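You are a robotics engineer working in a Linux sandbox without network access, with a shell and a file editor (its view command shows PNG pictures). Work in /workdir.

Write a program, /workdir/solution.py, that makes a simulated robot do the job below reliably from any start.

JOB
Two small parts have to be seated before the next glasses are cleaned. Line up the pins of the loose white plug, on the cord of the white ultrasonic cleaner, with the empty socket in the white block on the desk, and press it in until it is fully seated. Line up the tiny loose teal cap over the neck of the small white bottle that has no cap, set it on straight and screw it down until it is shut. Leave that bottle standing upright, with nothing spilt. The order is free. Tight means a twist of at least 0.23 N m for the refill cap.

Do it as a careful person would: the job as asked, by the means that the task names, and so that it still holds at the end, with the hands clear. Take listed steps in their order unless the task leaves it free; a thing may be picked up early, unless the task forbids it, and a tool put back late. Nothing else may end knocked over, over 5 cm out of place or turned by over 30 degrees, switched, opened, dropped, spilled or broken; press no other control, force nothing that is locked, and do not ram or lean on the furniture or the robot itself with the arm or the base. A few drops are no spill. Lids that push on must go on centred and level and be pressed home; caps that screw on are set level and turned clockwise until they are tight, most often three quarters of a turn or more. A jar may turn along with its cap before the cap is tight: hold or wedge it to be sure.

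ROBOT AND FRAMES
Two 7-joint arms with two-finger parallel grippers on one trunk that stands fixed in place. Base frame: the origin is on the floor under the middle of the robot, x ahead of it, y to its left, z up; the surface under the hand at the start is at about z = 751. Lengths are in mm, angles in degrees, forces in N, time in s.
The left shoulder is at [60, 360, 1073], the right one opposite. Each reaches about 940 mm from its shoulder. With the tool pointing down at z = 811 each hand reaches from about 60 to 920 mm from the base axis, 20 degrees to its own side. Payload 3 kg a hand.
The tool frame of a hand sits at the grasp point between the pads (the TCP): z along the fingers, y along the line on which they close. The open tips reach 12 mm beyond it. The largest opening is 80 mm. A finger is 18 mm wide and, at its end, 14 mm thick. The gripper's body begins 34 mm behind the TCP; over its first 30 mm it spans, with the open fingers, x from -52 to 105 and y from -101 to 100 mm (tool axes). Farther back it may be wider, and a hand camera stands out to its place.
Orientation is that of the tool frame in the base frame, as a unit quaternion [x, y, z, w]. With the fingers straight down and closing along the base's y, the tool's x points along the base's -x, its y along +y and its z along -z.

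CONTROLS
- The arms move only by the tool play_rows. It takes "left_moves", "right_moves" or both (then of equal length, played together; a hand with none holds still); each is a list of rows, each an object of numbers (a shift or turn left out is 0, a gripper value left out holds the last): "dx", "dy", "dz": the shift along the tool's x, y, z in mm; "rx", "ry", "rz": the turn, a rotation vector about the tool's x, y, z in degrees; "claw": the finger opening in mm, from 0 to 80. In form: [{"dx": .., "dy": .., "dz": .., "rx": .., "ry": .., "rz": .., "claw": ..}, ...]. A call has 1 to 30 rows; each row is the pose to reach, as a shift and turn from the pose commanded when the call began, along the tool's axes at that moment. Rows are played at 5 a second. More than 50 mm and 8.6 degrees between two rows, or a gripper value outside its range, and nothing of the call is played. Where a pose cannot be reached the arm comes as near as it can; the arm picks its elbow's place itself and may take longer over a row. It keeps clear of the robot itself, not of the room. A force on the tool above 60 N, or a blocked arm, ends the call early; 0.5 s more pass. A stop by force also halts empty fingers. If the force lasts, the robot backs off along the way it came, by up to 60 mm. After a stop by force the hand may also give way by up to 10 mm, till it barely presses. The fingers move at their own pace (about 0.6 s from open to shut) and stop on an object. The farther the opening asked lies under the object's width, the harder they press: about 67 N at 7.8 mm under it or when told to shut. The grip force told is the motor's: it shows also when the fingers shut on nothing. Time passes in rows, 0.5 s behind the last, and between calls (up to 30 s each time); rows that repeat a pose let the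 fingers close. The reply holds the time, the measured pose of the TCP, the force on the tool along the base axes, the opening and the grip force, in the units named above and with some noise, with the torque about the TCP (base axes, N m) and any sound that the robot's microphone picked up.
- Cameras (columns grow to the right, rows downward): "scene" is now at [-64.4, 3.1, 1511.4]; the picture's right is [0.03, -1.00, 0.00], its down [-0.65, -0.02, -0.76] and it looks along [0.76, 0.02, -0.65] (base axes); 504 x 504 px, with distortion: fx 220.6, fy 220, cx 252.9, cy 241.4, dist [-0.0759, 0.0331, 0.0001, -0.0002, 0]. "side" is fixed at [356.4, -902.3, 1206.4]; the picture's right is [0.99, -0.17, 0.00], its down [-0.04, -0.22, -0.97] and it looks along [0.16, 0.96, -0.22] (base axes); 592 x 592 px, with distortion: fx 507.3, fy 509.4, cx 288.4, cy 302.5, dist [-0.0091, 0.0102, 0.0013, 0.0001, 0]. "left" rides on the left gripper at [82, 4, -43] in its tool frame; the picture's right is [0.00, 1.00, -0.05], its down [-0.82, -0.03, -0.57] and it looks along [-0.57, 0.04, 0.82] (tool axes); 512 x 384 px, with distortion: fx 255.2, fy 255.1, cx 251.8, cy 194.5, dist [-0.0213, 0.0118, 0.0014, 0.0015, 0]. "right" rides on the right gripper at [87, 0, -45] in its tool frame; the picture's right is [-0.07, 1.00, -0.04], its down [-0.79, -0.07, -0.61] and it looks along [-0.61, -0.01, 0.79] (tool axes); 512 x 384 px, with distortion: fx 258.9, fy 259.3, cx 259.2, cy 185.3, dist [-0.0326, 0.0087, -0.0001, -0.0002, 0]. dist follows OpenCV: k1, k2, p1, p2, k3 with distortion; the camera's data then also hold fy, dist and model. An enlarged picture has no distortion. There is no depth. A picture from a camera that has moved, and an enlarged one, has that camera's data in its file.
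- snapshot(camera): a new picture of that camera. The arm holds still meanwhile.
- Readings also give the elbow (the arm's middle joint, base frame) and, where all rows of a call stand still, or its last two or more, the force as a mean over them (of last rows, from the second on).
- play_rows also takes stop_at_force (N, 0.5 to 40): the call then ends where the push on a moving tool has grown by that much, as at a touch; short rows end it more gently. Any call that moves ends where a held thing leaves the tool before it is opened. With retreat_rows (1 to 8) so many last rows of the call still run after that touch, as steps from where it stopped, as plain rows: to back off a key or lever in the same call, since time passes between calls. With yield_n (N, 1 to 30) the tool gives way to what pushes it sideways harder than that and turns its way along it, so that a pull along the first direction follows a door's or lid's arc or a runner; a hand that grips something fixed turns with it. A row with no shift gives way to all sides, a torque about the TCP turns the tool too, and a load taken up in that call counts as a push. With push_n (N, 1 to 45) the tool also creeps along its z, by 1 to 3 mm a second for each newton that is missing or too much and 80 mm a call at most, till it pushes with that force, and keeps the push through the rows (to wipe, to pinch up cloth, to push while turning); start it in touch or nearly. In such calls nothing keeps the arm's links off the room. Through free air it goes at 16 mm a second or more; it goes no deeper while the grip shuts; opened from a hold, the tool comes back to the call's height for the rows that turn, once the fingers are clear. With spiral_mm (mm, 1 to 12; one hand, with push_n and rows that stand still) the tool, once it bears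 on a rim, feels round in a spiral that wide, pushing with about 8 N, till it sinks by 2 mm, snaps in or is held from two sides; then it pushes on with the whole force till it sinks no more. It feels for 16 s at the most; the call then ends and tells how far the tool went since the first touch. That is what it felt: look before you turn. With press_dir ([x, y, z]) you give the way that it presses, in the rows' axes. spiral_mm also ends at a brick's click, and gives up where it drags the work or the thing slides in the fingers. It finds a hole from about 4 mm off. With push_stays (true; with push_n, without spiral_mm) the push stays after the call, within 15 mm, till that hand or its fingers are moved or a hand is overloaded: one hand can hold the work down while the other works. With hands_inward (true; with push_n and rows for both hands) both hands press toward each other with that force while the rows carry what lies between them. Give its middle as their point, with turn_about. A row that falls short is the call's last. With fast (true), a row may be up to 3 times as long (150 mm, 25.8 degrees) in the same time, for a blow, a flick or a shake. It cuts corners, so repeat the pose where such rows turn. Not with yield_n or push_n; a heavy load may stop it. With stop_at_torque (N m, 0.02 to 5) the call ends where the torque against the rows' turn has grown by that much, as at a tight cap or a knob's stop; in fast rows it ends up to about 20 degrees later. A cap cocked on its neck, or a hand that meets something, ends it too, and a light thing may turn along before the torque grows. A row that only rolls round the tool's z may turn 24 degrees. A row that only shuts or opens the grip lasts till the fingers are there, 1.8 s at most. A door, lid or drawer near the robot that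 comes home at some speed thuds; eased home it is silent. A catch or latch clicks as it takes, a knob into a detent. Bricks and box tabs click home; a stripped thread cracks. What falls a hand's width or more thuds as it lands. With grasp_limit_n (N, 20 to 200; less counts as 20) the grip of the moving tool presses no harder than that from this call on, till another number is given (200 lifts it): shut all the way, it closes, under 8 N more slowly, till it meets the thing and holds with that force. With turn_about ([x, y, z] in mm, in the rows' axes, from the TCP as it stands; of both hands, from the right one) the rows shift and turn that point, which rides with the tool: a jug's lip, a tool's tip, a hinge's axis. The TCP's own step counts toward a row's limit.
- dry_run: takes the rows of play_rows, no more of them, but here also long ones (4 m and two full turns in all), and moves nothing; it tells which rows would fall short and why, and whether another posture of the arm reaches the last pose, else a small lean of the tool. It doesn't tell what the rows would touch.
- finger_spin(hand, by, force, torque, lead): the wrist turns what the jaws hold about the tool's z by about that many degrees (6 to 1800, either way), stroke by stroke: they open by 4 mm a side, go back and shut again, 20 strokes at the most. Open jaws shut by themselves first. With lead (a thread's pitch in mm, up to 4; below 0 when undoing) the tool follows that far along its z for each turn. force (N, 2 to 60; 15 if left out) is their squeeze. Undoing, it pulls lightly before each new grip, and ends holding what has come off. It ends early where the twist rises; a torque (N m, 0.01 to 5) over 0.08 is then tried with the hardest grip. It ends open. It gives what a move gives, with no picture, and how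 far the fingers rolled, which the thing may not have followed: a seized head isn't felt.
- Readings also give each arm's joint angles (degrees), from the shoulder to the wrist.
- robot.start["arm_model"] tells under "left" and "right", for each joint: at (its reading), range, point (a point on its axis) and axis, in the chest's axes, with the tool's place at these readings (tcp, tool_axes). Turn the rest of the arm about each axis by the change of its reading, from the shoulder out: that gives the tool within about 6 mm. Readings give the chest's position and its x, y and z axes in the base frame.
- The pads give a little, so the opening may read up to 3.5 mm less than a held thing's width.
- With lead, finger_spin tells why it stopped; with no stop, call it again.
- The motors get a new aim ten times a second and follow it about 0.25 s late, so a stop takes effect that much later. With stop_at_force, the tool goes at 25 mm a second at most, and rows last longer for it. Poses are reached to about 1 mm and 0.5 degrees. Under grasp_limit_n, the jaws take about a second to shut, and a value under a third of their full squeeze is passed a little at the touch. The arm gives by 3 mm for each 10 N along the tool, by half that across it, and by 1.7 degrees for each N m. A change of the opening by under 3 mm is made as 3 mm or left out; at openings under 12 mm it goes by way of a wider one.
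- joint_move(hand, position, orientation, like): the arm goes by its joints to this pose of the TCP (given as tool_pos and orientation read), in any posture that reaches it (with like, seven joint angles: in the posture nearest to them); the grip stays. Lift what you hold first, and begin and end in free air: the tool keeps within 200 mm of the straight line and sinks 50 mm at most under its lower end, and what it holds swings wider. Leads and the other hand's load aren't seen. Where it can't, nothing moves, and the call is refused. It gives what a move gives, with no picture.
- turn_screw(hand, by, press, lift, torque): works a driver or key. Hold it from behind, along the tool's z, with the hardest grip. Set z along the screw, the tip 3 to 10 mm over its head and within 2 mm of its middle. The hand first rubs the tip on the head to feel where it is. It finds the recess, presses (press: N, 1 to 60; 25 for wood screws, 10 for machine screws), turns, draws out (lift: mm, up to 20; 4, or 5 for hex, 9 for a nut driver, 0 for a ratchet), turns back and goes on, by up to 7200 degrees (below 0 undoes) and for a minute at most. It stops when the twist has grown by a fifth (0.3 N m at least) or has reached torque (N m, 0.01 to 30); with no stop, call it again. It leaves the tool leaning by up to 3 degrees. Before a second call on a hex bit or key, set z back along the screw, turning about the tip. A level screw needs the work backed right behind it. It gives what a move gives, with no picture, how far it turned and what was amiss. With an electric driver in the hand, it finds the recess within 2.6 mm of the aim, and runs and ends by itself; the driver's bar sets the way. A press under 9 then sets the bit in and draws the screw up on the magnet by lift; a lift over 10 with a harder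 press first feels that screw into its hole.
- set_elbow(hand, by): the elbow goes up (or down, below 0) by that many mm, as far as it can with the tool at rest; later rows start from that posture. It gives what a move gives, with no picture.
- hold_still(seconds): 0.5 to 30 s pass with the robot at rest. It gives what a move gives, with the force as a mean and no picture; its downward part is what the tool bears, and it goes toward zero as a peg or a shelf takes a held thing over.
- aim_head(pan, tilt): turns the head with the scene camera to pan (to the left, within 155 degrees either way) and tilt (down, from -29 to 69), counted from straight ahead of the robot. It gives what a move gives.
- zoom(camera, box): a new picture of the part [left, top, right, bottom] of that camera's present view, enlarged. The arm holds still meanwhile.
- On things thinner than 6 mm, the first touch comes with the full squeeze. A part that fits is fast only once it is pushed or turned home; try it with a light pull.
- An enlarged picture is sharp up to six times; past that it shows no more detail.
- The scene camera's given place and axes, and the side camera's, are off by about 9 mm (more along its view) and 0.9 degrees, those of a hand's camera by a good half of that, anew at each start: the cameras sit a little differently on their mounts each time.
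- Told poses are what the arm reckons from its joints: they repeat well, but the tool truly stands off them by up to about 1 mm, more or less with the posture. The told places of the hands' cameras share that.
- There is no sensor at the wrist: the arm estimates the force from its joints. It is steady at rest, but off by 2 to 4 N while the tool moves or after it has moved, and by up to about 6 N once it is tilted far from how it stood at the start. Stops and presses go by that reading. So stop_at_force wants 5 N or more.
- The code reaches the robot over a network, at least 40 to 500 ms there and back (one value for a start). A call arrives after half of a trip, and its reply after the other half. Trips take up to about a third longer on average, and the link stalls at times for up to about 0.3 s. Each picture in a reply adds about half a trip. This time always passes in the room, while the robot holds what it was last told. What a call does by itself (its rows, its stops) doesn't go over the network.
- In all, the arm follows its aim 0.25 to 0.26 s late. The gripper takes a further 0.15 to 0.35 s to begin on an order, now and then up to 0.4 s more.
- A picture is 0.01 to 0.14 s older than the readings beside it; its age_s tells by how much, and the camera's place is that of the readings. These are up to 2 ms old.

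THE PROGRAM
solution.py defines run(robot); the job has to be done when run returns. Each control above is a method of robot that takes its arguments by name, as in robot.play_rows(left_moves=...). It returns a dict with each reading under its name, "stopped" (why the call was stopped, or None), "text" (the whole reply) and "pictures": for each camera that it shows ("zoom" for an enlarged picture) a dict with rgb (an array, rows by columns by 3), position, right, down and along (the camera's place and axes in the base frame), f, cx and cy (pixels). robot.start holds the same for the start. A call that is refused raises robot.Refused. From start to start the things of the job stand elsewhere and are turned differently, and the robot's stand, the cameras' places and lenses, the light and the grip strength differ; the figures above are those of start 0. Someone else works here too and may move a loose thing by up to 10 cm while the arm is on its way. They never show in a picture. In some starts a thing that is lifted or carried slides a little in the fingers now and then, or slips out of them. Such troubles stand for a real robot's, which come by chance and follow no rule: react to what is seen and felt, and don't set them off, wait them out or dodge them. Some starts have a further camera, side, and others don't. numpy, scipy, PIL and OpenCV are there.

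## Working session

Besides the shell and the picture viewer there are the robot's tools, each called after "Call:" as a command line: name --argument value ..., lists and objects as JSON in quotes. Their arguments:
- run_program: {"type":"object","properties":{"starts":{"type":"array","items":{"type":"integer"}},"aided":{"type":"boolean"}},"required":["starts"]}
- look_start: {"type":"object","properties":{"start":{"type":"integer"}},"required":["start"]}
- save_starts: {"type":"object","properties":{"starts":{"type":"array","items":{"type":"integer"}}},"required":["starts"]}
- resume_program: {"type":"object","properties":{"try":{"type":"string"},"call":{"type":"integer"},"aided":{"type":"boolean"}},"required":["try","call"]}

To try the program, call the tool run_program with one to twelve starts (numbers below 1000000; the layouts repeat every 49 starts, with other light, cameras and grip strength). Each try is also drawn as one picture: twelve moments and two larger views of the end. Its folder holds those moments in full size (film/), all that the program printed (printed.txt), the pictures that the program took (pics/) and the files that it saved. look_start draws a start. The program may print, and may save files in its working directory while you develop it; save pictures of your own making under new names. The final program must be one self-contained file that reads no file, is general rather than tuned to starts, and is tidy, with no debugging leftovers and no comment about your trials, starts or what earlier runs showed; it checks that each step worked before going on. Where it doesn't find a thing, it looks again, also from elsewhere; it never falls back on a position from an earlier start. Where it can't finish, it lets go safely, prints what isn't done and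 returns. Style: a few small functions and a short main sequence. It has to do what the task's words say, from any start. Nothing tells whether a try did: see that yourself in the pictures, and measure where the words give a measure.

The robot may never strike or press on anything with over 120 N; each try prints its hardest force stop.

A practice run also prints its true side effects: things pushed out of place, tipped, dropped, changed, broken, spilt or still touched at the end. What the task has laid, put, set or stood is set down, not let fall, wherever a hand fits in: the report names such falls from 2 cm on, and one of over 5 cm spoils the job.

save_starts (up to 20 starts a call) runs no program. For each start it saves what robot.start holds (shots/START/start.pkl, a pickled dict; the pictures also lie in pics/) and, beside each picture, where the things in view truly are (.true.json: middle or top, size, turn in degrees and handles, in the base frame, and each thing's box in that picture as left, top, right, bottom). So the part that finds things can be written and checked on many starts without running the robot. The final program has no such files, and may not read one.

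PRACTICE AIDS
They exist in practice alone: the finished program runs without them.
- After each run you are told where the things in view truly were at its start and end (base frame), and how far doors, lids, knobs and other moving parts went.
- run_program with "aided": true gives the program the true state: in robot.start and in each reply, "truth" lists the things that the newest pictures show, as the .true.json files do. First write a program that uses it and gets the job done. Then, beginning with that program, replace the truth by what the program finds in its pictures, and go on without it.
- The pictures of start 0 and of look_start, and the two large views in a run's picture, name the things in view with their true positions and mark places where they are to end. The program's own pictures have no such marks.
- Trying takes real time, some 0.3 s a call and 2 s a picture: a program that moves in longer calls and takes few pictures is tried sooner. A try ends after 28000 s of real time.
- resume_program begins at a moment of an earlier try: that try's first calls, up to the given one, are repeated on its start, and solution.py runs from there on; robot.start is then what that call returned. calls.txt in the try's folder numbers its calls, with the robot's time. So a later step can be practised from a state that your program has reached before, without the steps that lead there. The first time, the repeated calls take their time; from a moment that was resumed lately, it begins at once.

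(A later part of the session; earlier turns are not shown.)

```bash
cd /workdir && cat src/h_plug.py
```

```text
# ---------------------------------------------------------------- the plug

def seat_of(room, spin):
    """The plug's pose in the socket: cord down with a spin of 0, cord up with 180."""
    return room.desk @ pose((-11.5, 0, 80), (0, 0, -90)) @ pose(turn=(90, 0, 0)) @ pose(turn=spin * UP)


def about(point, turn):
    """The motion that turns things about a point, by a rotation vector."""
    return pose(point, turn) @ pose(-point)


def coil(hand, cord):
    """The turn of an upright hand at that place that would take the coils out of the cord: its writhe, undone."""
    far = np.outer(np.geomspace(3, 3000, 150), UP)
    line = np.r_[hand + far[::-1], np.linspace(hand, cord[0] + 10 * UP, 10)[:-1],
                 cord + np.linspace(10 * UP, 0, len(cord)), cord[-1] - far]
    steps, apart = np.gradient(line, axis=0), line[:, None] - line
    return -np.degrees(((np.cross(steps[:, None], steps) * apart).sum(2) / (length(apart) ** 3 + 1)).sum() / 2)


def unwinding(room, plug, cord, beside):
    """The turn about the vertical that undoes the cord's coils and points it at the robot.

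    beside tells where the hand comes down, as the cord may arch right over the plug.
    """
    turns = np.arange(-720, 721, 360) - bearing(plug[:3, 1] @ room.desk[:3, :3])
    return turns[abs(turns - coil(apply(plug, (beside, 0, 0)), cord)).argmin()]


def way_in(grasp, aside=0):
    """Poses that bring the hand down beside a grasp and then over to it, so that a finger pushes the cord away."""
    return [grasp @ pose((0, aside, -100)), grasp @ pose((0, aside, -32)), grasp]


def hindrance(arm, grasp, cord, claw):
    """How badly the hand gets into the cord, or its fingertips into other things, on the way to a grasp."""
    gap, height = arm.cell.room.clearance(apply(grasp, [[(0, side * (claw / 2 + 7), 2) for side in (1, -1)]]), 11, ())
    swept = np.concatenate([apply(inverse(grasp), cord) + back * UP for back in range(0, 100, 6)])
    centres, radii = arm.kin.hand_spheres(claw)
    depths = (radii + 5 - cdist(swept, centres)).reshape(17, -1).max(1)
    return depths.clip(0).sum() / (claw - 12) + max(0, 4 - gap[0], 6 - height[0])


def sidesteps(grasp, cord):
    """How far to either side of a grasp the hand has to come down, for the cord never to get between its fingers."""
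    x, y, z = apply(inverse(grasp), cord[12:]).T
    passing, reach = (abs(x) < 11) & (z < 12), PLUG_CLAW / 2 + 14
    if (abs(y[passing & (z > -26)]) < reach - 3).any():
        return set()
    free = [aside for aside in range(-24, 25, 4) if (abs(y[passing & (z <= -26)] - aside) > reach + 3).all()]
    return {min(side, key=abs) for side in ([a for a in free if a <= 0], [a for a in free if a >= 0]) if side}


def side_grasps(plug, slants):
    """Ways to take the plug by its sides: tool pose, the plug's pose in the hand, and merit.

    The closing fingers swivel the plug square to them, but they do not roll it.
    """
    level = np.clip(np.degrees(np.arctan(plug[2, 0] / plug[2, 2])), -22, 22)
    for swivel, roll in itertools.product((0, 12, -12, 22, -22), {0, level * (abs(level) > 10)}):
        for slant, way_round in itertools.product(slants, (1, -1)):
            grip = pose(turn=(0, roll, 0)) @ tool_pose((0, 0, 0), 90 * way_round, -slant * way_round) @ pose(-7 * UP)
            yield about(plug[:3, 3], swivel * UP) @ plug @ grip, inverse(grip), -(swivel / 25) ** 2 - (roll / 16) ** 2


def end_grasps(plug):
    """The same for taking it by its ends, beside the cord."""
    for slant, way_round in itertools.product(range(0, 360, 10), (0, 180)):
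        grip = tool_pose(2 * UP, way_round, slant) @ pose(-19.5 * UP)
        yield plug @ grip, inverse(grip), -1 - 3 * grip[2, 2] ** 8


def reaches(cell, grasps, plug, cord):
    """The same for those of the grasps that keep clear of the cord, with the way in for the tool pose."""
    for grasp, held, merit in grasps:
        if grasp[2, 2] < 0 and cell.right.hand_gaps([[grasp]], PLUG_CLAW)[0] > 3:
            for aside in sidesteps(grasp, cord):
                yield way_in(grasp, aside), held, merit - hindrance(cell.right, grasp, cord, PLUG_CLAW) - (aside / 14) ** 2


def shows_pins(arm, held):
    """Whether the hand's camera sees the pins of a plug held like that."""
    return unit(apply(inverse(held), arm.mount[:3, 3]))[2] < 0.5


def elbow_room(room, spot):
    """The merit of a spot in the desk frame, by its distance from the bottle."""
    return min(0, length(np.subtract(spot, room.boxes["bottle"][0])) - 170) / 30


def swings(room, grasp, turn):
    """Ways, with their merits, to turn the upright hand over the open desk. A cord still coiled bears no pull.

    A wide turn to the right can also be spared, by drawing the coil up and out into a twist.
    """
    def poses(places, turns):
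        return pose(apply(room.desk, places), np.outer(heading_of(grasp) + turns, UP)) * (1, -1, -1, 1)

    here = (inverse(room.desk) @ grasp)[:3, 3] * (1, 1, 0)
    for spot, early, short in itertools.product(SWING_SPOTS, (0, 0.5, 1), (0, 40, 80)):
        places = np.linspace(here + early * (spot - here), spot, 4)
        pull = max(0, length(places[0] - CORD_OUTLET) - length(here - CORD_OUTLET))
        yield (poses(places + 85 * UP, np.linspace(0, turn - np.clip(turn, -short, short), 4)),
               elbow_room(room, spot) - pull / 30 - short / 200 - abs(turn) / 400)
    if turn < -120:
        places = (-220, 150, 100), (-225, 165, 300), (-215, 75, 245), (-170, 10, 170)
        yield poses(places, np.linspace(0, turn + 360, 4)), elbow_room(room, (-220, 150, 0)) - 2


def plan_plugging(cell, plug, cord, beside=None):
    """A plan that takes the plug, swings it round over the open desk and brings it to the socket, or None."""
    room, routes, merits = cell.room, [], []
    turns = {side: unwinding(room, plug, cord, 20 * side) for side in (-1, 0, 1)}
    ways_round = {0: side_grasps(plug, range(10, 70, 8)), 180: side_grasps(plug, range(-48, 9, 8))}
    for spin, grasps in ways_round.items():
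        for way, held, merit in reaches(cell, grasps, plug, cord):
            lift, ends = shifted(way[2], 20 * UP), [seat_of(room, spin) @ pose(out * UP) @ inverse(held) for out in (50, 11)]
            merit += shows_pins(cell.right, held) / 3 - 2 * (ends[0][2, 2] + 0.6) ** 2 - spin / 180
            turn = turns[np.sign(round(apply(inverse(plug) @ way[1], -20 * UP)[0] / 24))]
            for swing, ease in swings(room, way[2], turn - spin):
                routes.append([*way, lift, *swing, *ends])
                merits.append(merit + ease)
    return cell.right.choose(routes, 44, merits, margin=20, least=3, beside=beside, until=2)


def pinches(cell, plug, cord):
    """Ways to take the cord just behind the plug that leave the other hand room at the plug, and their merits."""
    centres, radii = cell.left.kin.hand_spheres(PLUG_CLAW)
    taker = apply(plug @ tool_pose((0, 0, 0), 90, -62) @ pose(-7 * UP), centres)
    for k, heading, lean in itertools.product(range(9, 22, 3), range(0, 360, 12), range(-56, 57, 8)):
        grasp = tool_pose(np.maximum(cord[k], (-np.inf, -np.inf, cell.room.desk[2, 3] + 18)), heading, lean)
        x, y, z = apply(inverse(grasp), np.r_[cord[k + 12:], apply(plug, np.concatenate(PLUG))]).T
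        skew = abs(unit(cord[k + 2] - cord[k - 2]) @ grasp[:3, 1])
        gap = (cdist(apply(grasp, centres), taker) - radii - radii[:, None]).min()
        if skew < 0.3 and gap > 0 and not ((abs(x) < 12) & (abs(y) < 32) & (z < 14)).any():
            yield grasp, min(gap, 40) / 20 - hindrance(cell.left, grasp, cord, CORD_CLAW) - 3 * skew - k / 15


def plan_taking_over(cell, plug, beside=None):
    """A plan for a plug that the left hand holds out by its cord, or None."""
    return plan_plugging(cell, plug, np.linspace(apply(plug, (0, -40, 2)), cell.room.at(*CORD_OUTLET), 100), beside)


def plan_unhooking(cell, plug, cord):
    """Where the cord doubles back over the plug: a plan for the left hand to turn the plug out from under it."""
    room, plans = cell.room, []
    grasps = list(pinches(cell, plug, cord)) if unwinding(room, plug, cord, -40) > 200 else []
    upright = pose(36 * UP, (bearing(plug[:3, 1]) - 90) * UP) @ pose(turn=(22, 0, 0)) @ inverse(plug)
    leftwards = (-90 - bearing(plug[:3, 1] @ room.desk[:3, :3])) % 360
    turns = {leftwards - 360 * (unwinding(room, plug, cord, beside) < 0) for beside in (-25, 12)}
    for x, turn, short in itertools.product((-170, -220), turns, (0, 20, 40)):
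        routes = []
        for grasp, _ in grasps:
            places = np.linspace(grasp[:3, 3] + 10 * UP, room.at(x, 95, (upright @ grasp)[2, 3]), 4)
            tilts = pose(turn=turn_of(np.array(between(grasp, upright @ grasp, np.linspace(0, 1, 4)))))
            swing = pose(places, np.linspace(0, turn - short * np.sign(turn), 4)[:, None] * UP) @ tilts
            routes.append([grasp @ pose(-75 * UP), grasp, *swing, swing[-1] @ pose(-75 * UP)])
        merits = [merit + elbow_room(room, (x, 95, 0)) - short / 60 for _, merit in grasps]
        plans.append(cell.left.choose(routes, CORD_CLAW, merits, margin=20, least=3))
    for plan in sorted(filter(None, plans), key=lambda plan: -plan.worth):
        if plan_taking_over(cell, plan.route[-2] @ inverse(plan.route[1]) @ plug, plan.postures[-2]):
            return plan
    return None


def resting_places(room, plug, cord):
    """Poses on the open desk that the springy cord will put up with, and their merits.

    They lie on an arc round the cleaner, with the plug turned a little out of its coil and its pins down.
    """
    turn, moved = min(unwinding(room, plug, cord, beside) for beside in (-15, 15)), []
    for arc in range(-70, 50, 12):
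        ease = np.clip(turn - arc + 200, -40, 0)
        place = about(cord[-1], arc * UP) @ about(cord[5], ease * UP) @ plug
        spot = (inverse(room.desk) @ place)[:3, 3]
        moved.append((place, elbow_room(room, spot) - (length(spot - (-190, 100, 25)) / 80) ** 2))
    for place, merit in sorted(moved, key=lambda pair: -pair[1])[:3]:
        upright = pose(place[:3, 3], (bearing(place[:3, 1]) - 90) * UP) @ pose(turn=(22, 0, 0))
        for rest in (*between(place, upright, (0, 0.3, 0.6, 1)), *upright @ pose(turn=np.outer((-40, -20, 20), (1, 0, 0)))):
            drop = apply(rest, np.concatenate(PLUG))[:, 2].min() - room.desk[2, 3] - 1
            yield shifted(rest, -drop * UP), merit - length(turn_of(inverse(upright) @ rest)) / 20


def plan_shifting(cell, plug, cord):
    """A plan that lays the plug where it is easier to take, or None."""
    places, routes, merits = list(resting_places(cell.room, plug, cord)), [], []
    for way, held, merit in reaches(cell, (*side_grasps(plug, range(0, 360, 10)), *end_grasps(plug)), plug, cord):
        for rest, room_there in places:
            put = rest @ inverse(held)
            routes.append([*way, shifted(way[2], 15 * UP), shifted(put, 15 * UP), put, put @ pose(-75 * UP)])
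            merits.append(merit + room_there - max(0, cell.room.desk[2, 3] + 17 - put[2, 3]))
    return best_plan(arm.choose(routes, PLUG_CLAW, merits, margin=20, least=3) for arm in cell.arms)


def plan_dragging(cell, cord):
    """A plan that draws the plug by its cord, in an arc round the cleaner, out to the open desk, or None."""
    outlet, routes, merits = cell.room.at(*CORD_OUTLET), [], []
    arc = bearing(cell.room.at(-195, 100, 0) - outlet) - bearing(cord[0] - outlet)
    for k, skew, way_round, lean in itertools.product(range(12, 70, 6), (0, 20, -20), (0, 180), range(-50, 51, 10)):
        place = np.maximum(cord[k], (-np.inf, -np.inf, outlet[2]))
        grasp = tool_pose(place, bearing(cord[k + 3] - cord[k - 3]) + skew + way_round, lean)
        drawn = [about(outlet, arc * share * UP) @ grasp for share in (0, 1 / 3, 2 / 3, 1)]
        routes.append([grasp @ pose(-75 * UP), *drawn, drawn[-1] @ pose(-75 * UP)])
        merits.append(-hindrance(cell.right, grasp, cord, CORD_CLAW) - k / 50 - abs(skew) / 40 - length(place - cord[k]) / 5)
    return best_plan(arm.choose(routes, CORD_CLAW, merits, margin=20, least=3) for arm in cell.arms)
```

```bash
cd /workdir && cat src/i_plugging.py src/j_main.py
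```

```text
def reach_for_plug(plan, plug):
    """Follow the plan as far as its grasp, looking at the plug twice on the way in case it has moved."""
    _, arm, route, _ = begin([plan])
    arm.grip(PLUG_CLAW)
    seen = plug
    for stops in ([route[1], route[2] @ pose(-32 * UP)], [route[2]]):
        share, seen = fit(PLUG, seen, [arm.view(seen[:3, 3], 55)], (3, 3, 1, 4, 4, 4), (10, 7, 5, 4, 3, 2, 1.5, 1.5))
        moved = (seen @ inverse(plug) @ route[2] - route[2])[:3, 3] * (1, 1, 0)
        log('  confirm plug', round(share,2), (seen - plug)[:3, 3], turn_of(inverse(plug) @ seen))  # DEBUG
        if share < 0.55 or length(moved) > 15:
            arm.move(route[0], 15)
            raise Failed("the plug is no longer where it was seen")
        for stop in stops:
            arm.approach(shifted(stop, moved))


def shift_plug(plan, plug):
    """Lay the plug elsewhere, and let it go little by little so that its cord does not fling it."""
    _, arm, route, _ = plan
    reach_for_plug(plan, plug)
    try:
        arm.take(PLUG_WIDTH)
        arm.put_down(route[3:-1])
        for claw in np.arange(arm.read("finger_gap"), PLUG_CLAW, 3.5)[1:]:
            arm.grip(claw)
    finally:
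        arm.withdraw(PLUG_CLAW + 6, 75)


@contextlib.contextmanager
def holding_cord(plan):
    """Take the cord, carry it as planned and hold it there for the time being."""
    _, arm, route, _ = begin([plan])
    arm.grip(CORD_CLAW)
    arm.approach(route[1])
    try:
        arm.take(CORD_WIDTH, 30)
        arm.carry(route[2:-1])
        yield
    finally:
        if arm.read("finger_gap") < CORD_CLAW / 2:
            arm.withdraw(CORD_CLAW, 75)


def drag_plug(plan):
    with holding_cord(plan):
        plan.arm.withdraw(CORD_CLAW, 75)


def plug_in_hand(arm, held):
    """The plug's pose in the hand, by a look whether it has tipped or slid. A roll shows only by the pins."""
    view, pins = arm.view((arm.tool @ held)[:3, 3], 42), shows_pins(arm, held)
    guesses = [shifted(arm.tool, -slide * UP) @ pose(turn=(0, tip, 0)) @ held @ pose(turn=(0, roll, 0))
               for slide, tip, roll in itertools.product((0, 10, 20), (0, 15, -15), {0, 14 * pins, -14 * pins})]
    share, seen = best_fit(fit(PLUG, guess, [view], (0.5, 3, 3, 5, 4 * pins, 1), (6, 5, 4, 3, 2, 1.5, 1.2, 1))
                           for guess in guesses)
    plug = arm.tool @ held; d = inverse(plug) @ seen; log('  in hand', round(share,2), d[:3, 3], turn_of(d)); store('hand', view=pack(view), plug=plug, seen=seen, truth=tr().get(PN[0]), gap=arm.read('finger_gap'), tool=arm.tool)  # DEBUG
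    return inverse(arm.tool) @ seen if share > 0.78 else held


def enter_socket(arm, held, seat):
    """Bring the pins of the held plug into the holes, far enough for it to stay there."""
    inward, outs = -seat[:3, 2], np.array([4, 8, 11, 14])

    def gap():
        return (inverse(seat) @ arm.tool @ held)[2, 3]

    for _ in range(3):
        held = plug_in_hand(arm, held)
        plan = arm.choose([[seat @ pose(k * UP) @ inverse(held) for k in (50, 27, out)] for out in outs], 44, -outs / 2, seeds=())
        if not plan:
            raise Failed("the plug has turned in the fingers")
        ready, near, home = plan.route
        arm.settle(near)
        show(arm, '  near', PN + ['socket'])  # DEBUG
        arm.move(home, 2, stop_at_force=8)
        show(arm, '  touch %.1f' % gap(), PN)  # DEBUG
        if gap() > 15.5:
            arm.press(inward, 15, spiral_mm=5)
            show(arm, '  spiral %.1f' % gap(), PN)  # DEBUG
        if gap() < 15.5:
            arm.move(shifted(arm.tool, (home - arm.tool)[:3, 3] @ inward * inward), 2, stop_at_force=15)
            show(arm, '  in %.1f' % gap(), PN)  # DEBUG
            return
        arm.carry([ready])
    raise Failed("the pins did not find the holes")


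def insert_plug(plan, plug):
    """Carry the plug to the socket and leave it sticking there; failing that, lay it back."""
    _, arm, route, _ = plan
    seat = seat_of(arm.cell.room, 0 if (route[-1] @ inverse(route[2]) @ plug)[2, 1] > 0 else 180)
    reach_for_plug(plan, plug)
    try:
        arm.take(PLUG_WIDTH)
        if arm.other.holds():
            arm.other.withdraw(CORD_CLAW, 75)
            arm.other.park()
        arm.carry(route[3:-1])
        try:
            enter_socket(arm, inverse(route[-2]) @ seat @ pose(50 * UP), seat)
        except Failed:
            arm.put_down(route[-2:1:-1])
            raise
    finally:
        arm.withdraw(PLUG_CLAW, 70)


def hand_over(plan, plug):
    """Hold the plug out by its cord with the left hand, for the right one to take it to the socket."""
    cell, route = plan.arm.cell, plan.route
    place = (route[-2] @ inverse(route[1]) @ plug)[:3, 3]
    with holding_cord(plan):
        views = [cell.right.view(place, 70) for side in (200, 240, 280, 320) if cell.right.aim(place, side, 40, 300)]
        plug = fit_plug(cell.room, views, place)
        insert_plug(sure(plan_taking_over(cell, plug)), plug)


def bring_plug(cell):
    """Lay the plug where it can be taken to the socket, if need be, and stick it in."""
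    for moves in range(4):
        plug, cord = find_plug(cell)
        cell.right.park()
        direct = plan_plugging(cell, plug, cord)
        if direct and direct.worth > -1.5 * (moves + 1):
            return insert_plug(direct, plug)
        if unhooking := plan_unhooking(cell, plug, cord):
            return hand_over(unhooking, plug)
        if shift := plan_shifting(cell, plug, cord):
            shift_plug(shift, plug)
        elif direct:
            return insert_plug(direct, plug)
        else:
            drag_plug(plan_dragging(cell, cord))
    raise Failed("the plug could not be laid within reach")


def press_plug(cell):
    """Press the plug home with the tips of the shut fingers, in small steps till it has snapped in."""
    room, routes, merits = cell.room, [], []
    inward = room.desk[:3, 0]
    for lean, heading, way_round in itertools.product((85, 75, 65), (0, 15, -15, 30), (1, -1)):
        tip = room.desk @ tool_pose((-23, 0, 80), heading + 90 - 90 * way_round, lean * way_round) @ pose(-12 * UP)
        routes.append([shifted(tip, ahead * inward) for ahead in (-60, 1)])
        merits.append(-((90 - lean) / 20) ** 2 - (heading / 20) ** 2 + way_round / 4)
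    _, arm, route, _ = begin([arm.choose(routes, 0, merits, margin=20, least=3) for arm in cell.arms])
    log('  press with', arm.side, brief(route[0])); gap = lambda: (route[1] - arm.tool)[:3, 3] @ inward - 3  # DEBUG
    arm.grip(0, 20)
    try:
        arm.move(shifted(route[1], -16 * inward), 3, stop_at_force=6)
        show(arm, '  touch %.1f' % gap(), PN)  # DEBUG
        for _ in range(50):
            stopped = arm.play([pose(1.3 * inward @ arm.tool[:3, :3])])
            show(arm, '  press %.1f' % gap(), PN)  # DEBUG
            if stopped or -arm.read("wrist_force") @ inward > (30 if "snap" in cell.sounds else 50):
                return
            if (arm.tool - route[1])[:3, 3] @ inward > 4:
                raise Failed("the plug is not in the socket")
    finally:
        arm.move(route[0], 10)
        show(arm, '  after', PN + ['socket'])  # DEBUG
        arm.grip(80)


def socket_is_empty(cell):
    cell.park()
    holes = cell.room.at(0, 0, 80)
    return find_holes(cell.view(holes, 70), holes[2]) is not None


def plug_in(cell):
    find_bottle(cell)
    if socket_is_empty(cell):
        cell.sounds = ""
        cell.room.boxes.pop("cord", None)
        bring_plug(cell)
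    press_plug(cell)
    cell.room.boxes["cord"] = [(-165, 110, 0), (-60, 290, 90)]
    if "snap" not in cell.sounds or socket_is_empty(cell):
        raise Failed("the plug did not go home")


# ---------------------------------------------------------------- the job

def persist(step, cell, tries):
    """Try the step till it works; tells whether it did."""
    for count in range(tries):
        cell.variety = 0.15 * count
        try:
            step(cell)
            return True
        except Failed as trouble:
            print(f"{step.__name__}, try {count + 1}: {trouble}")
            log('TROUBLE', step.__name__, trouble); dump()  # DEBUG
    return False


def run(robot):
    cell = Cell(robot)
    ready = persist(survey, cell, 3)
    if not (ready and persist(plug_in, cell, 7)):
        print("Not done: the plug is not seated in the socket.")
    if not (ready and persist(shut_bottle, cell, 7)):
        print("Not done: the cap is not screwed tight on the bottle.")
    persist(Cell.park, cell, 3)
```

```bash
cd /workdir && cat src/d_view.py src/e_fit.py src/f_find.py
```

```text
# ---------------------------------------------------------------- pictures

class View:
    """A picture with its camera."""

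    def __init__(self, picture, correction=np.eye(4)):
        self.rgb = cv2.GaussianBlur(np.asarray(picture["rgb"], np.float32), (0, 0), 1)
        axes = np.array([picture[name] for name in ("right", "down", "along")]).T
        self.pose = pose(picture["position"], turn_of(axes)) @ correction
        self.focal, self.middle = picture["f"], np.array([picture["cx"], picture["cy"]])
        self.size = np.array(self.rgb.shape[1::-1])
        self.tones = 3 * self.rgb - 2 * self.rgb.mean(2, keepdims=True)

    def project(self, points):
        local = apply(inverse(self.pose), points)
        return self.middle + self.focal * local[..., :2] / local[..., 2:]

    def rays(self, pixels):
        return unit(np.insert(pixels - self.middle, 2, self.focal, -1)) @ self.pose[:3, :3].T

    def on_level(self, pixels, height):
        eye, rays = self.pose[:3, 3], self.rays(pixels)
        return eye + rays * (height - eye[2]) / rays[..., 2:]

    def scale(self, point):
        """Pixels to the mm at that point."""
        return self.focal / apply(inverse(self.pose), point)[..., 2]

    def disc(self, height, width):
        """A filter kernel of that width in mm, for things at that height in the middle of the picture."""
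        size = int(width * self.scale(self.on_level(self.size / 2, height))) | 1
        return cv2.getStructuringElement(cv2.MORPH_ELLIPSE, (size, size))


def circle(radius, height=0.0):
    angles = np.linspace(0, 2 * np.pi, 48, endpoint=False)
    return np.c_[radius * np.cos(angles), radius * np.sin(angles), np.full(48, height)]


def sample(image, pixels):
    return cv2.remap(image, pixels.astype(np.float32), None, cv2.INTER_LINEAR, borderMode=cv2.BORDER_REPLICATE)


def find_holes(view, height):
    """Pixels of the socket's left and right hole: a pair of black dots on a wide, light ground."""
    grey = view.rgb.mean(2)
    ground = cv2.morphologyEx(grey, cv2.MORPH_CLOSE, view.disc(height, 10))
    dark = 0.65 - grey / (ground + 1)
    labels, count = ndimage.label(dark > 0)
    dots = np.reshape(ndimage.center_of_mass(dark, labels, range(1, count + 1)), (-1, 2))[:, ::-1]
    places = view.on_level(dots, height)
    best, found = 0.45, None
    for pair in np.argwhere(length(places[:, None] - places - (0, 19, 0)) < 6):
        around = places[pair].mean(0) + np.r_[circle(3), circle(19)][:, ::-1]
        light = sample(grey, view.project(around[None]))
        contrast = (light.min() - sample(grey, dots[None, pair]).max()) / (light.max() + 10)
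        if contrast > best:
            best, found = contrast, dots[pair]
    return found


def calibrate(sights, desk):
    """From sights of the holes (camera, view, pixels): the desk frame and how each camera really sits."""
    spreads = {"scene": [5, 5, 11, 0.6, 0.6, 0.6], "left": [3, 3, 7, 0.3, 0.3, 0.3], "right": [3, 3, 7, 0.3, 0.3, 0.3]}

    def unpack(x):
        errors = x[4:].reshape(3, 6) * list(spreads.values())
        return desk @ pose(x[:3], x[3] * UP), dict(zip(spreads, pose(errors[:, :3], errors[:, 3:])))

    def misses(x):
        frame, corrections = unpack(x)
        holes, found = apply(frame, [(0, 9.5, 80), (0, -9.5, 80)]), [x[4:]]
        for camera, view, pixels in sights:
            local = apply(inverse(view.pose @ corrections[camera]), holes)
            a, b = (pixels - view.middle) * local[:, 2:] / view.focal - local[:, :2]
            found += [(a + b) / 0.8, (a - b) * view.scale(holes[0]) / 0.15]
        return np.concatenate(found)

    calibrate.n = len(sights)  # DEBUG
    return unpack(least_squares(misses, np.zeros(22), loss="soft_l1", f_scale=2).x)


# ---------------------------------------------------------------- shapes and their outlines

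def turned(*profile):
    """Points of a body of revolution, from pairs of radius and height."""
    return np.concatenate([circle(*ring) for ring in profile])


def rounded_box(size, radius):
    ball = unit(np.array(list(itertools.product((-1, -0.4, -0.01, 0.01, 0.4, 1), repeat=3))))
    return np.sign(ball) * (np.array(size) / 2 - radius) + radius * ball


# A shape is a list of convex parts. The origin is under the cap and the bottle, and in the plug's middle.
CAP = [turned((12.2, 0), (12.2, 14), (11.4, 15.2))]
BOTTLE = [turned((19.5, 0), (22.1, 2.6), (22.1, 75.5), (19, 84.3), (9.7, 91)), turned((9.7, 90), (9.7, 104))]
PLUG = [rounded_box((35, 39, 23), 4), apply(pose(2 * UP, (90, 0, 0)), turned((5.2, 18.5), (5.2, 34))),
        *(turned((2.3, -11), (2.3, -29), (1.1, -31)) + (x, 0, 0) for x in (-9.5, 9.5))]


def outline(shape, place, view):
    """Points on the shape's silhouette, their pixels, and the outward directions there in the picture."""
    points, normals, hulls = [], [], []
    for part in shape:
        part = apply(place, part)
        ring = cv2.convexHull(view.project(part).astype(np.float32), returnPoints=False)[:, 0]
        corners = part[np.r_[ring, ring[0]]]
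        pixels = view.project(corners)
        sides = np.diff(pixels, axis=0)
        outward = unit(sides[:, ::-1] * (1, -1))
        run = np.r_[0, length(sides).cumsum()]
        stops = np.arange(0, run[-1], view.scale(place[:3, 3]))
        points.append(np.array([np.interp(stops, run, values) for values in corners.T]).T)
        normals.append(outward[np.searchsorted(run, stops, "right") - 1])
        hulls.append((outward, (outward * pixels[1:]).sum(1)))
    points, normals = np.concatenate(points), np.concatenate(normals)
    pixels = view.project(points)
    shown = ((pixels > 5) & (pixels < view.size - 5)).all(1)
    for outward, levels in hulls:
        shown &= (pixels @ outward.T - levels).max(1) > -0.1
    return points[shown], pixels[shown], normals[shown]


def edges(shape, place, view, reach):
    """For each outline point: how a change of pose moves it, the way to the nearby edge, its blur and its strength."""
    points, pixels, normals = outline(shape, place, view)
    if not len(points):
        return np.zeros((0, 9))
    ways, scale = np.linspace(-reach, reach, 31), view.scale(points)[:, None]
    line = pixels[:, None] + (ways * scale)[..., None] * normals[:, None]
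    ahead, behind = (sample(view.tones, line + side * normals[:, None]) for side in (1.5, -1.5))
    change = length(ahead - behind) / (length(ahead + behind).mean(1, keepdims=True) + 100)
    odds = (change * np.exp(-(ways / reach) ** 2) + 1e-4) ** 4
    odds /= odds.sum(1, keepdims=True)
    way = odds @ ways
    rays = view.rays(pixels) @ view.pose[:3, :3]
    across = np.c_[normals, -(normals * rays[:, :2]).sum(1) / rays[:, 2]] @ view.pose[:3, :3].T @ place[:3, :3]
    swing = np.radians(np.cross(apply(inverse(place), points), across))
    return np.c_[across, swing, way, odds @ ways ** 2 - way ** 2, np.tanh(change.max(1) / 0.04) ** 2]


def fit(shape, place, views, freedom, reaches=(8, 6, 4, 3, 2, 1.5, 1, 1, 0.7)):
    """Move the shape till its outline lies on edges. Gives the share of it that does, and the pose.

    freedom tells how far it may shift along and turn about each of its axes in one round.
    """
    for reach in reaches:
        found = np.concatenate([edges(shape, place, view, reach) for view in views])
        J, (way, blur, strength) = found[:, :6] * freedom, found[:, 6:].T
        weighted = J.T * strength / (blur + way ** 2 + (reach / 3) ** 2) / 5
        step = np.linalg.solve(weighted @ J + np.eye(6), weighted @ way) * freedom
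        place = place @ pose(step[:3], step[3:])
    return Fit((strength * (abs(way) < reach / 2)).sum() / (len(way) + 1), place)


def best_fit(fits):
    return max(fits, key=lambda found: found.share)


def standouts(view, feet, colour, radius, height):
    """The three of these feet on which a cylinder of that size best stands out by its colour."""
    signal = np.log(view.rgb + 25) @ np.float32(colour)
    away = unit((feet - view.pose[:3, 3]) * (1, 1, 0))[:, None]
    axis, across = feet[:, None] + np.outer(np.linspace(0, height, 8), UP), np.cross(away, UP)

    def contrast(points, outward):
        inside, outside = (sample(signal, view.project(points + r * outward)) for r in (radius - 5, radius + 5))
        return np.tanh((inside - outside) / 0.15)

    sides = np.minimum(contrast(axis, across), contrast(axis, -across))
    votes = np.c_[sides, contrast(axis[:, :1], -away), contrast(axis[:, -1:], away)].sum(1)
    for _ in range(3):
        best = feet[votes.argmax()]
        votes[length(feet - best) < 50] = -np.inf
        yield best


# ---------------------------------------------------------------- finding things

def survey(cell):
    """Find the socket, and with it the desk frame and the true seats of the cameras."""
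    for arm in cell.arms:
        arm.move(arm.rest)
    height = 751 + 80
    for pan, y in ((0, -170), (-20, -400), (10, 100)):
        cell.turn_head(pan, 45)
        view = cell.view((870, y, height), 260)
        holes = find_holes(view, height)
        if holes is not None:
            break
    else:
        raise Failed("the socket was not found")
    sights = [("scene", view, holes)]
    cell.room.desk = pose(view.on_level(holes, height).mean(0) - 80 * UP)
    cell.room.boxes["unknown"] = [(-620, -80, 0), (-220, 600, 110)]
    for arm in (cell.right, cell.left):
        for side, slope, distance, roll in ((180, 35, 400, 180), (180, 22, 250, 180), (205, 35, 260, 260),
                                            (155, 35, 260, 100), (180, 45, 230, 20)):
            target = cell.room.at(0, 0, 80)
            if arm.aim(target, side, slope, distance, (roll, roll - 30, roll + 30)):
                view = arm.view(target, 70)
                holes = find_holes(view, target[2])
                if holes is not None:
                    sights.append((arm.side, view, holes))
                    cell.room.desk, corrections = calibrate(sights, cell.room.desk)
        arm.park()
        if sum(sight[0] == arm.side for sight in sights) < 2:
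            raise Failed("the socket could not be seen from near by")
    cell.corrections = corrections
    cell.turn_head(0, 45)


def spots(cell, low, high, *looks):
    """Where a thing may stand in a part of the desk, with the camera that shows it: the head's, then a hand's."""
    feet = apply(cell.room.desk, np.mgrid[low[0]:high[0]:4, low[1]:high[1]:4, :1].reshape(3, -1).T)
    cell.park()
    for camera, side in ((cell, None), (cell.right, 250), (cell.right, 130)):
        if side is None or camera.aim(feet.mean(0), side, 60, 480):
            for foot in standouts(camera.view(feet.mean(0), (high[1] - low[1]) / 2), feet, *looks):
                yield camera, foot


def measure(camera, shape, foot, rise=4):
    """The fit of an upright thing that stands near that point; rise is how far its height may be off."""
    height = shape[-1][:, 2].max()
    view = camera.view(foot + height / 2 * UP, 35 + height / 2.5)
    place = fit(shape, pose(foot), [view], (8, 8, 0, 0, 0, 0), (18, 14, 10, 7, 5)).place
    return fit(shape, place, [view], (4, 4, rise, 0, 0, 0), (4, 3, 2, 1.5, 1.5, 1.2, 1.2, 1.2))


def find_bottle(cell):
    """The foot of the bottle that stands in front of the cleaner, and whether the cap is on it."""
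    for name in ("unknown", "bottle"):
        cell.room.boxes.pop(name, None)
    for camera, foot in spots(cell, (-630, -100), (-210, 610), WHITE, 22, 76):
        share, place = measure(camera, BOTTLE, foot, rise=0)
        if share > 0.65:
            foot = place[:3, 3]
            cell.room.note_bottle(foot)
            view = camera.view(foot + 90 * UP, 60)
            top, body = np.log(sample(view.rgb, view.project(foot + np.outer((104, 50), UP))[None])[0] + 25) @ TEAL
            return foot, top - body > 0.15
    raise Failed("no standing bottle was found")


def fit_cap(views, middle):
    """The pose of the loose cap, whichever way up it lies. Its open end shows a rim around a hollow."""
    guesses = [pose(middle, spin * UP) @ pose(turn=(tip, 0, 0)) for spin, tip in ((0, 0), (0, 90), (60, 90), (120, 90))]
    share, cap = best_fit(fit(CAP, guess @ pose(-7.6 * UP), views, (5, 5, 5, 10, 10, 0), (14, 10, 7, 5, 4, 3, 2, 1.5, 1.5, 1.5))
                          for guess in guesses)
    ends = (cap, cap @ pose(15.2 * UP, (180, 0, 0)))
    view, k = min(itertools.product(views, (0, 1)), key=lambda pair: unit(pair[0].pose[:3, 3] - middle) @ ends[pair[1]][:3, 2])
    rings = sample(view.rgb[..., 1], view.project(apply(ends[k], [circle(radius) for radius in (7, 9.5, 10.5, 11.5)])))
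    fit_cap.hollow = np.median(rings[0] / rings.max(0))  # DEBUG
    return Fit(share, ends[k] if np.median(rings[0] / rings.max(0)) < 0.87 else ends[1 - k])


def find_cap(cell):
    arm = cell.right
    for _, foot in spots(cell, (-630, -200), (-100, 610), TEAL, 12, 15):
        place = foot + 9 * UP
        views = [arm.view(place, 40) for side in (235, 180, 125) if arm.aim(place, side, 45, 260)]
        if len(views) > 1:
            share, cap = fit_cap(views, place)
            if share > 0.7:
                return cap
    raise Failed("the cap was not found")


def confirm(arm, shape, foot, slack):
    """The exact foot of a thing, by a look from the hand just before it is touched."""
    share, place = measure(arm, shape, foot)
    if share < 0.6 or length(place[:3, 3] - foot) > slack:
        raise Failed("a thing is no longer where it was seen")
    return place[:3, 3]


def whiteness(view):
    """A picture in which the plug and its cord stand out from the mat, its print and the desk."""
    return np.log(view.rgb + 0.4 * view.rgb.mean()) @ np.float32((0.55, 1, -0.55))


def cord_votes(view, height, hidden):
    """For each pixel, from -1 to 1, how much it looks like a part of the cord or may hide one."""
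    vote = np.tanh(cv2.morphologyEx(whiteness(view), cv2.MORPH_TOPHAT, view.disc(height, 16)) / 0.12 - 0.8)
    for part in hidden:
        cv2.fillConvexPoly(vote, cv2.convexHull(np.int32(view.project(part))), 0.5)
    vote[[0, -1]] = vote[:, [0, -1]] = 0
    return vote


def trace_cord(room, views, plug=None):
    """The cord's course from the plug, or else from the cleaner, by a beam search in steps of 10 mm."""
    outlet = room.at(*CORD_OUTLET)
    if plug is None:
        cords, hidden = RNG.normal(outlet, (10, 10, 2), (800, 1, 3)) + [(-3, 9, 0), (0, 0, 0)], []
    else:
        cords, hidden = apply(plug, [[(0, -24, 2), (0, -34, 2)]]), [apply(plug, PLUG[0] * 1.1)]
    votes, scores = [cord_votes(view, room.desk[2, 3] + 50, hidden) for view in views], np.zeros(len(cords))
    for rest in range(CORD_LENGTH, 0, -10):
        parents = RNG.integers(len(cords), size=30000)
        last = unit(cords[parents, -1] - cords[parents, -2])
        ahead = unit(RNG.normal(last, 0.35))
        points = cords[parents, -1:] + ahead[:, None] * [[3.3], [6.7], [10]]
        tips, height = points[:, -1], points[:, -1, 2] - room.desk[2, 3]
        scores = scores[parents] - 3 * length(ahead - last) ** 2 - np.maximum(-height, height / 300)
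        scores -= 4 * room.at_block(tips)
        if hidden:
            scores -= np.maximum(0, length(tips - outlet) - rest - 50) + np.maximum(0, 19 - length(tips - plug[:3, 3]))
        for vote, view in zip(votes, views):
            pixels = view.project(cords)
            fresh = (length(pixels[:, :-3] - pixels[:, -1:]) > 7 * view.scale(cords[:, -1:])).all(1)
            scores += np.minimum(sample(vote, view.project(points)).min(1), fresh[parents]) * 4 / len(views)
        order = np.argsort(-scores)
        keep = order[np.sort(np.unique(tips[order] // 4 @ (1, 1e3, 1e6), return_index=True)[1])[:800]]
        cords, scores = np.concatenate([cords[parents[keep]], tips[keep, None]], 1), scores[keep]
    trace_cord.score = scores[0]  # DEBUG
    return ndimage.gaussian_filter1d(ndimage.zoom(cords[0], (3, 1), order=1), 2, axis=0, mode="nearest")


def spot_plug(room, views):
    """About where the plug is: the white lump to which the cord leads from the cleaner."""
    end = trace_cord(room, views)[-4]
    places = RNG.normal((*end[:2], room.desk[2, 3] + 25), (40, 40, 5), (9000, 3))
    votes = -(length(places - end) / 130) ** 2 - room.at_block(places)
    for view in views:
        rings = (view.project(places[:, None] + circle(radius) @ view.pose[:3, :3].T) for radius in (9, 36))
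        inside, around = (np.sort(sample(whiteness(view), ring)) for ring in rings)
        votes += np.tanh((inside[:, 16] - around[:, 32]) / 0.2) / len(views)
    return places[votes.argmax()]


def fit_plug(room, views, middle):
    """The pose of the plug that lies near that point, whichever way round."""
    def rated(guess):
        share, place = fit(PLUG, guess, views, (5, 5, 5, 10, 10, 10), (6, 5, 4, 3, 2, 1.5, 1.2))
        lowest = apply(place, np.concatenate(PLUG))[:, 2].min() - room.desk[2, 3] - 1
        return Fit(share + place[2, 2] / 50 - max(0, abs(lowest) - 4) / 60, place)

    if len(views) < 2:
        raise Failed("the plug could not be seen from two sides")
    guesses = pose(RNG.normal(middle, 4, (50, 3)), RNG.normal(0, 90, (50, 3)))
    best = best_fit(fit(PLUG[:1], guess, views, (5, 5, 5, 12, 12, 12), (16, 12, 10, 8, 6, 5, 4, 3, 3)) for guess in guesses)
    flips = pose(turn=Rotation.create_group("O").as_rotvec(degrees=True))
    for changes in (flips, pose(RNG.normal(0, 2, (16, 3)), RNG.normal(0, 12, (16, 3))), flips):
        best = best_fit(rated(guess) for guess in (best.place, *best.place @ changes))
    fit_plug.last = best  # DEBUG
    if best.share < 0.7:
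        raise Failed("the plug was not found")
    return best.place


def find_plug(cell):
    """The pose of the loose plug, and the course of its cord from there."""
    arm, room = cell.right, cell.room
    cell.park()
    middle, swing = room.at(-130, 150, 40), RNG.normal(0, 30 * cell.variety)
    near, wide = [], [cell.view(middle, 240)]
    wide += [arm.view(middle, 220) for side in (135, 240) if arm.aim(middle, side + swing, 40, 430)]
    place = spot_plug(room, wide)
    for side, slope in ((250, 45), (190, 75), (185, 40), (125, 50)):
        if arm.aim(place, side + swing, slope, 300):
            near.append(arm.view(place, 70))
            wide.append(arm.view((2 * place + room.at(*CORD_OUTLET)) / 3, 200))
    plug = fit_plug(room, near, spot_plug(room, wide))
    return plug, trace_cord(room, wide, plug)
```

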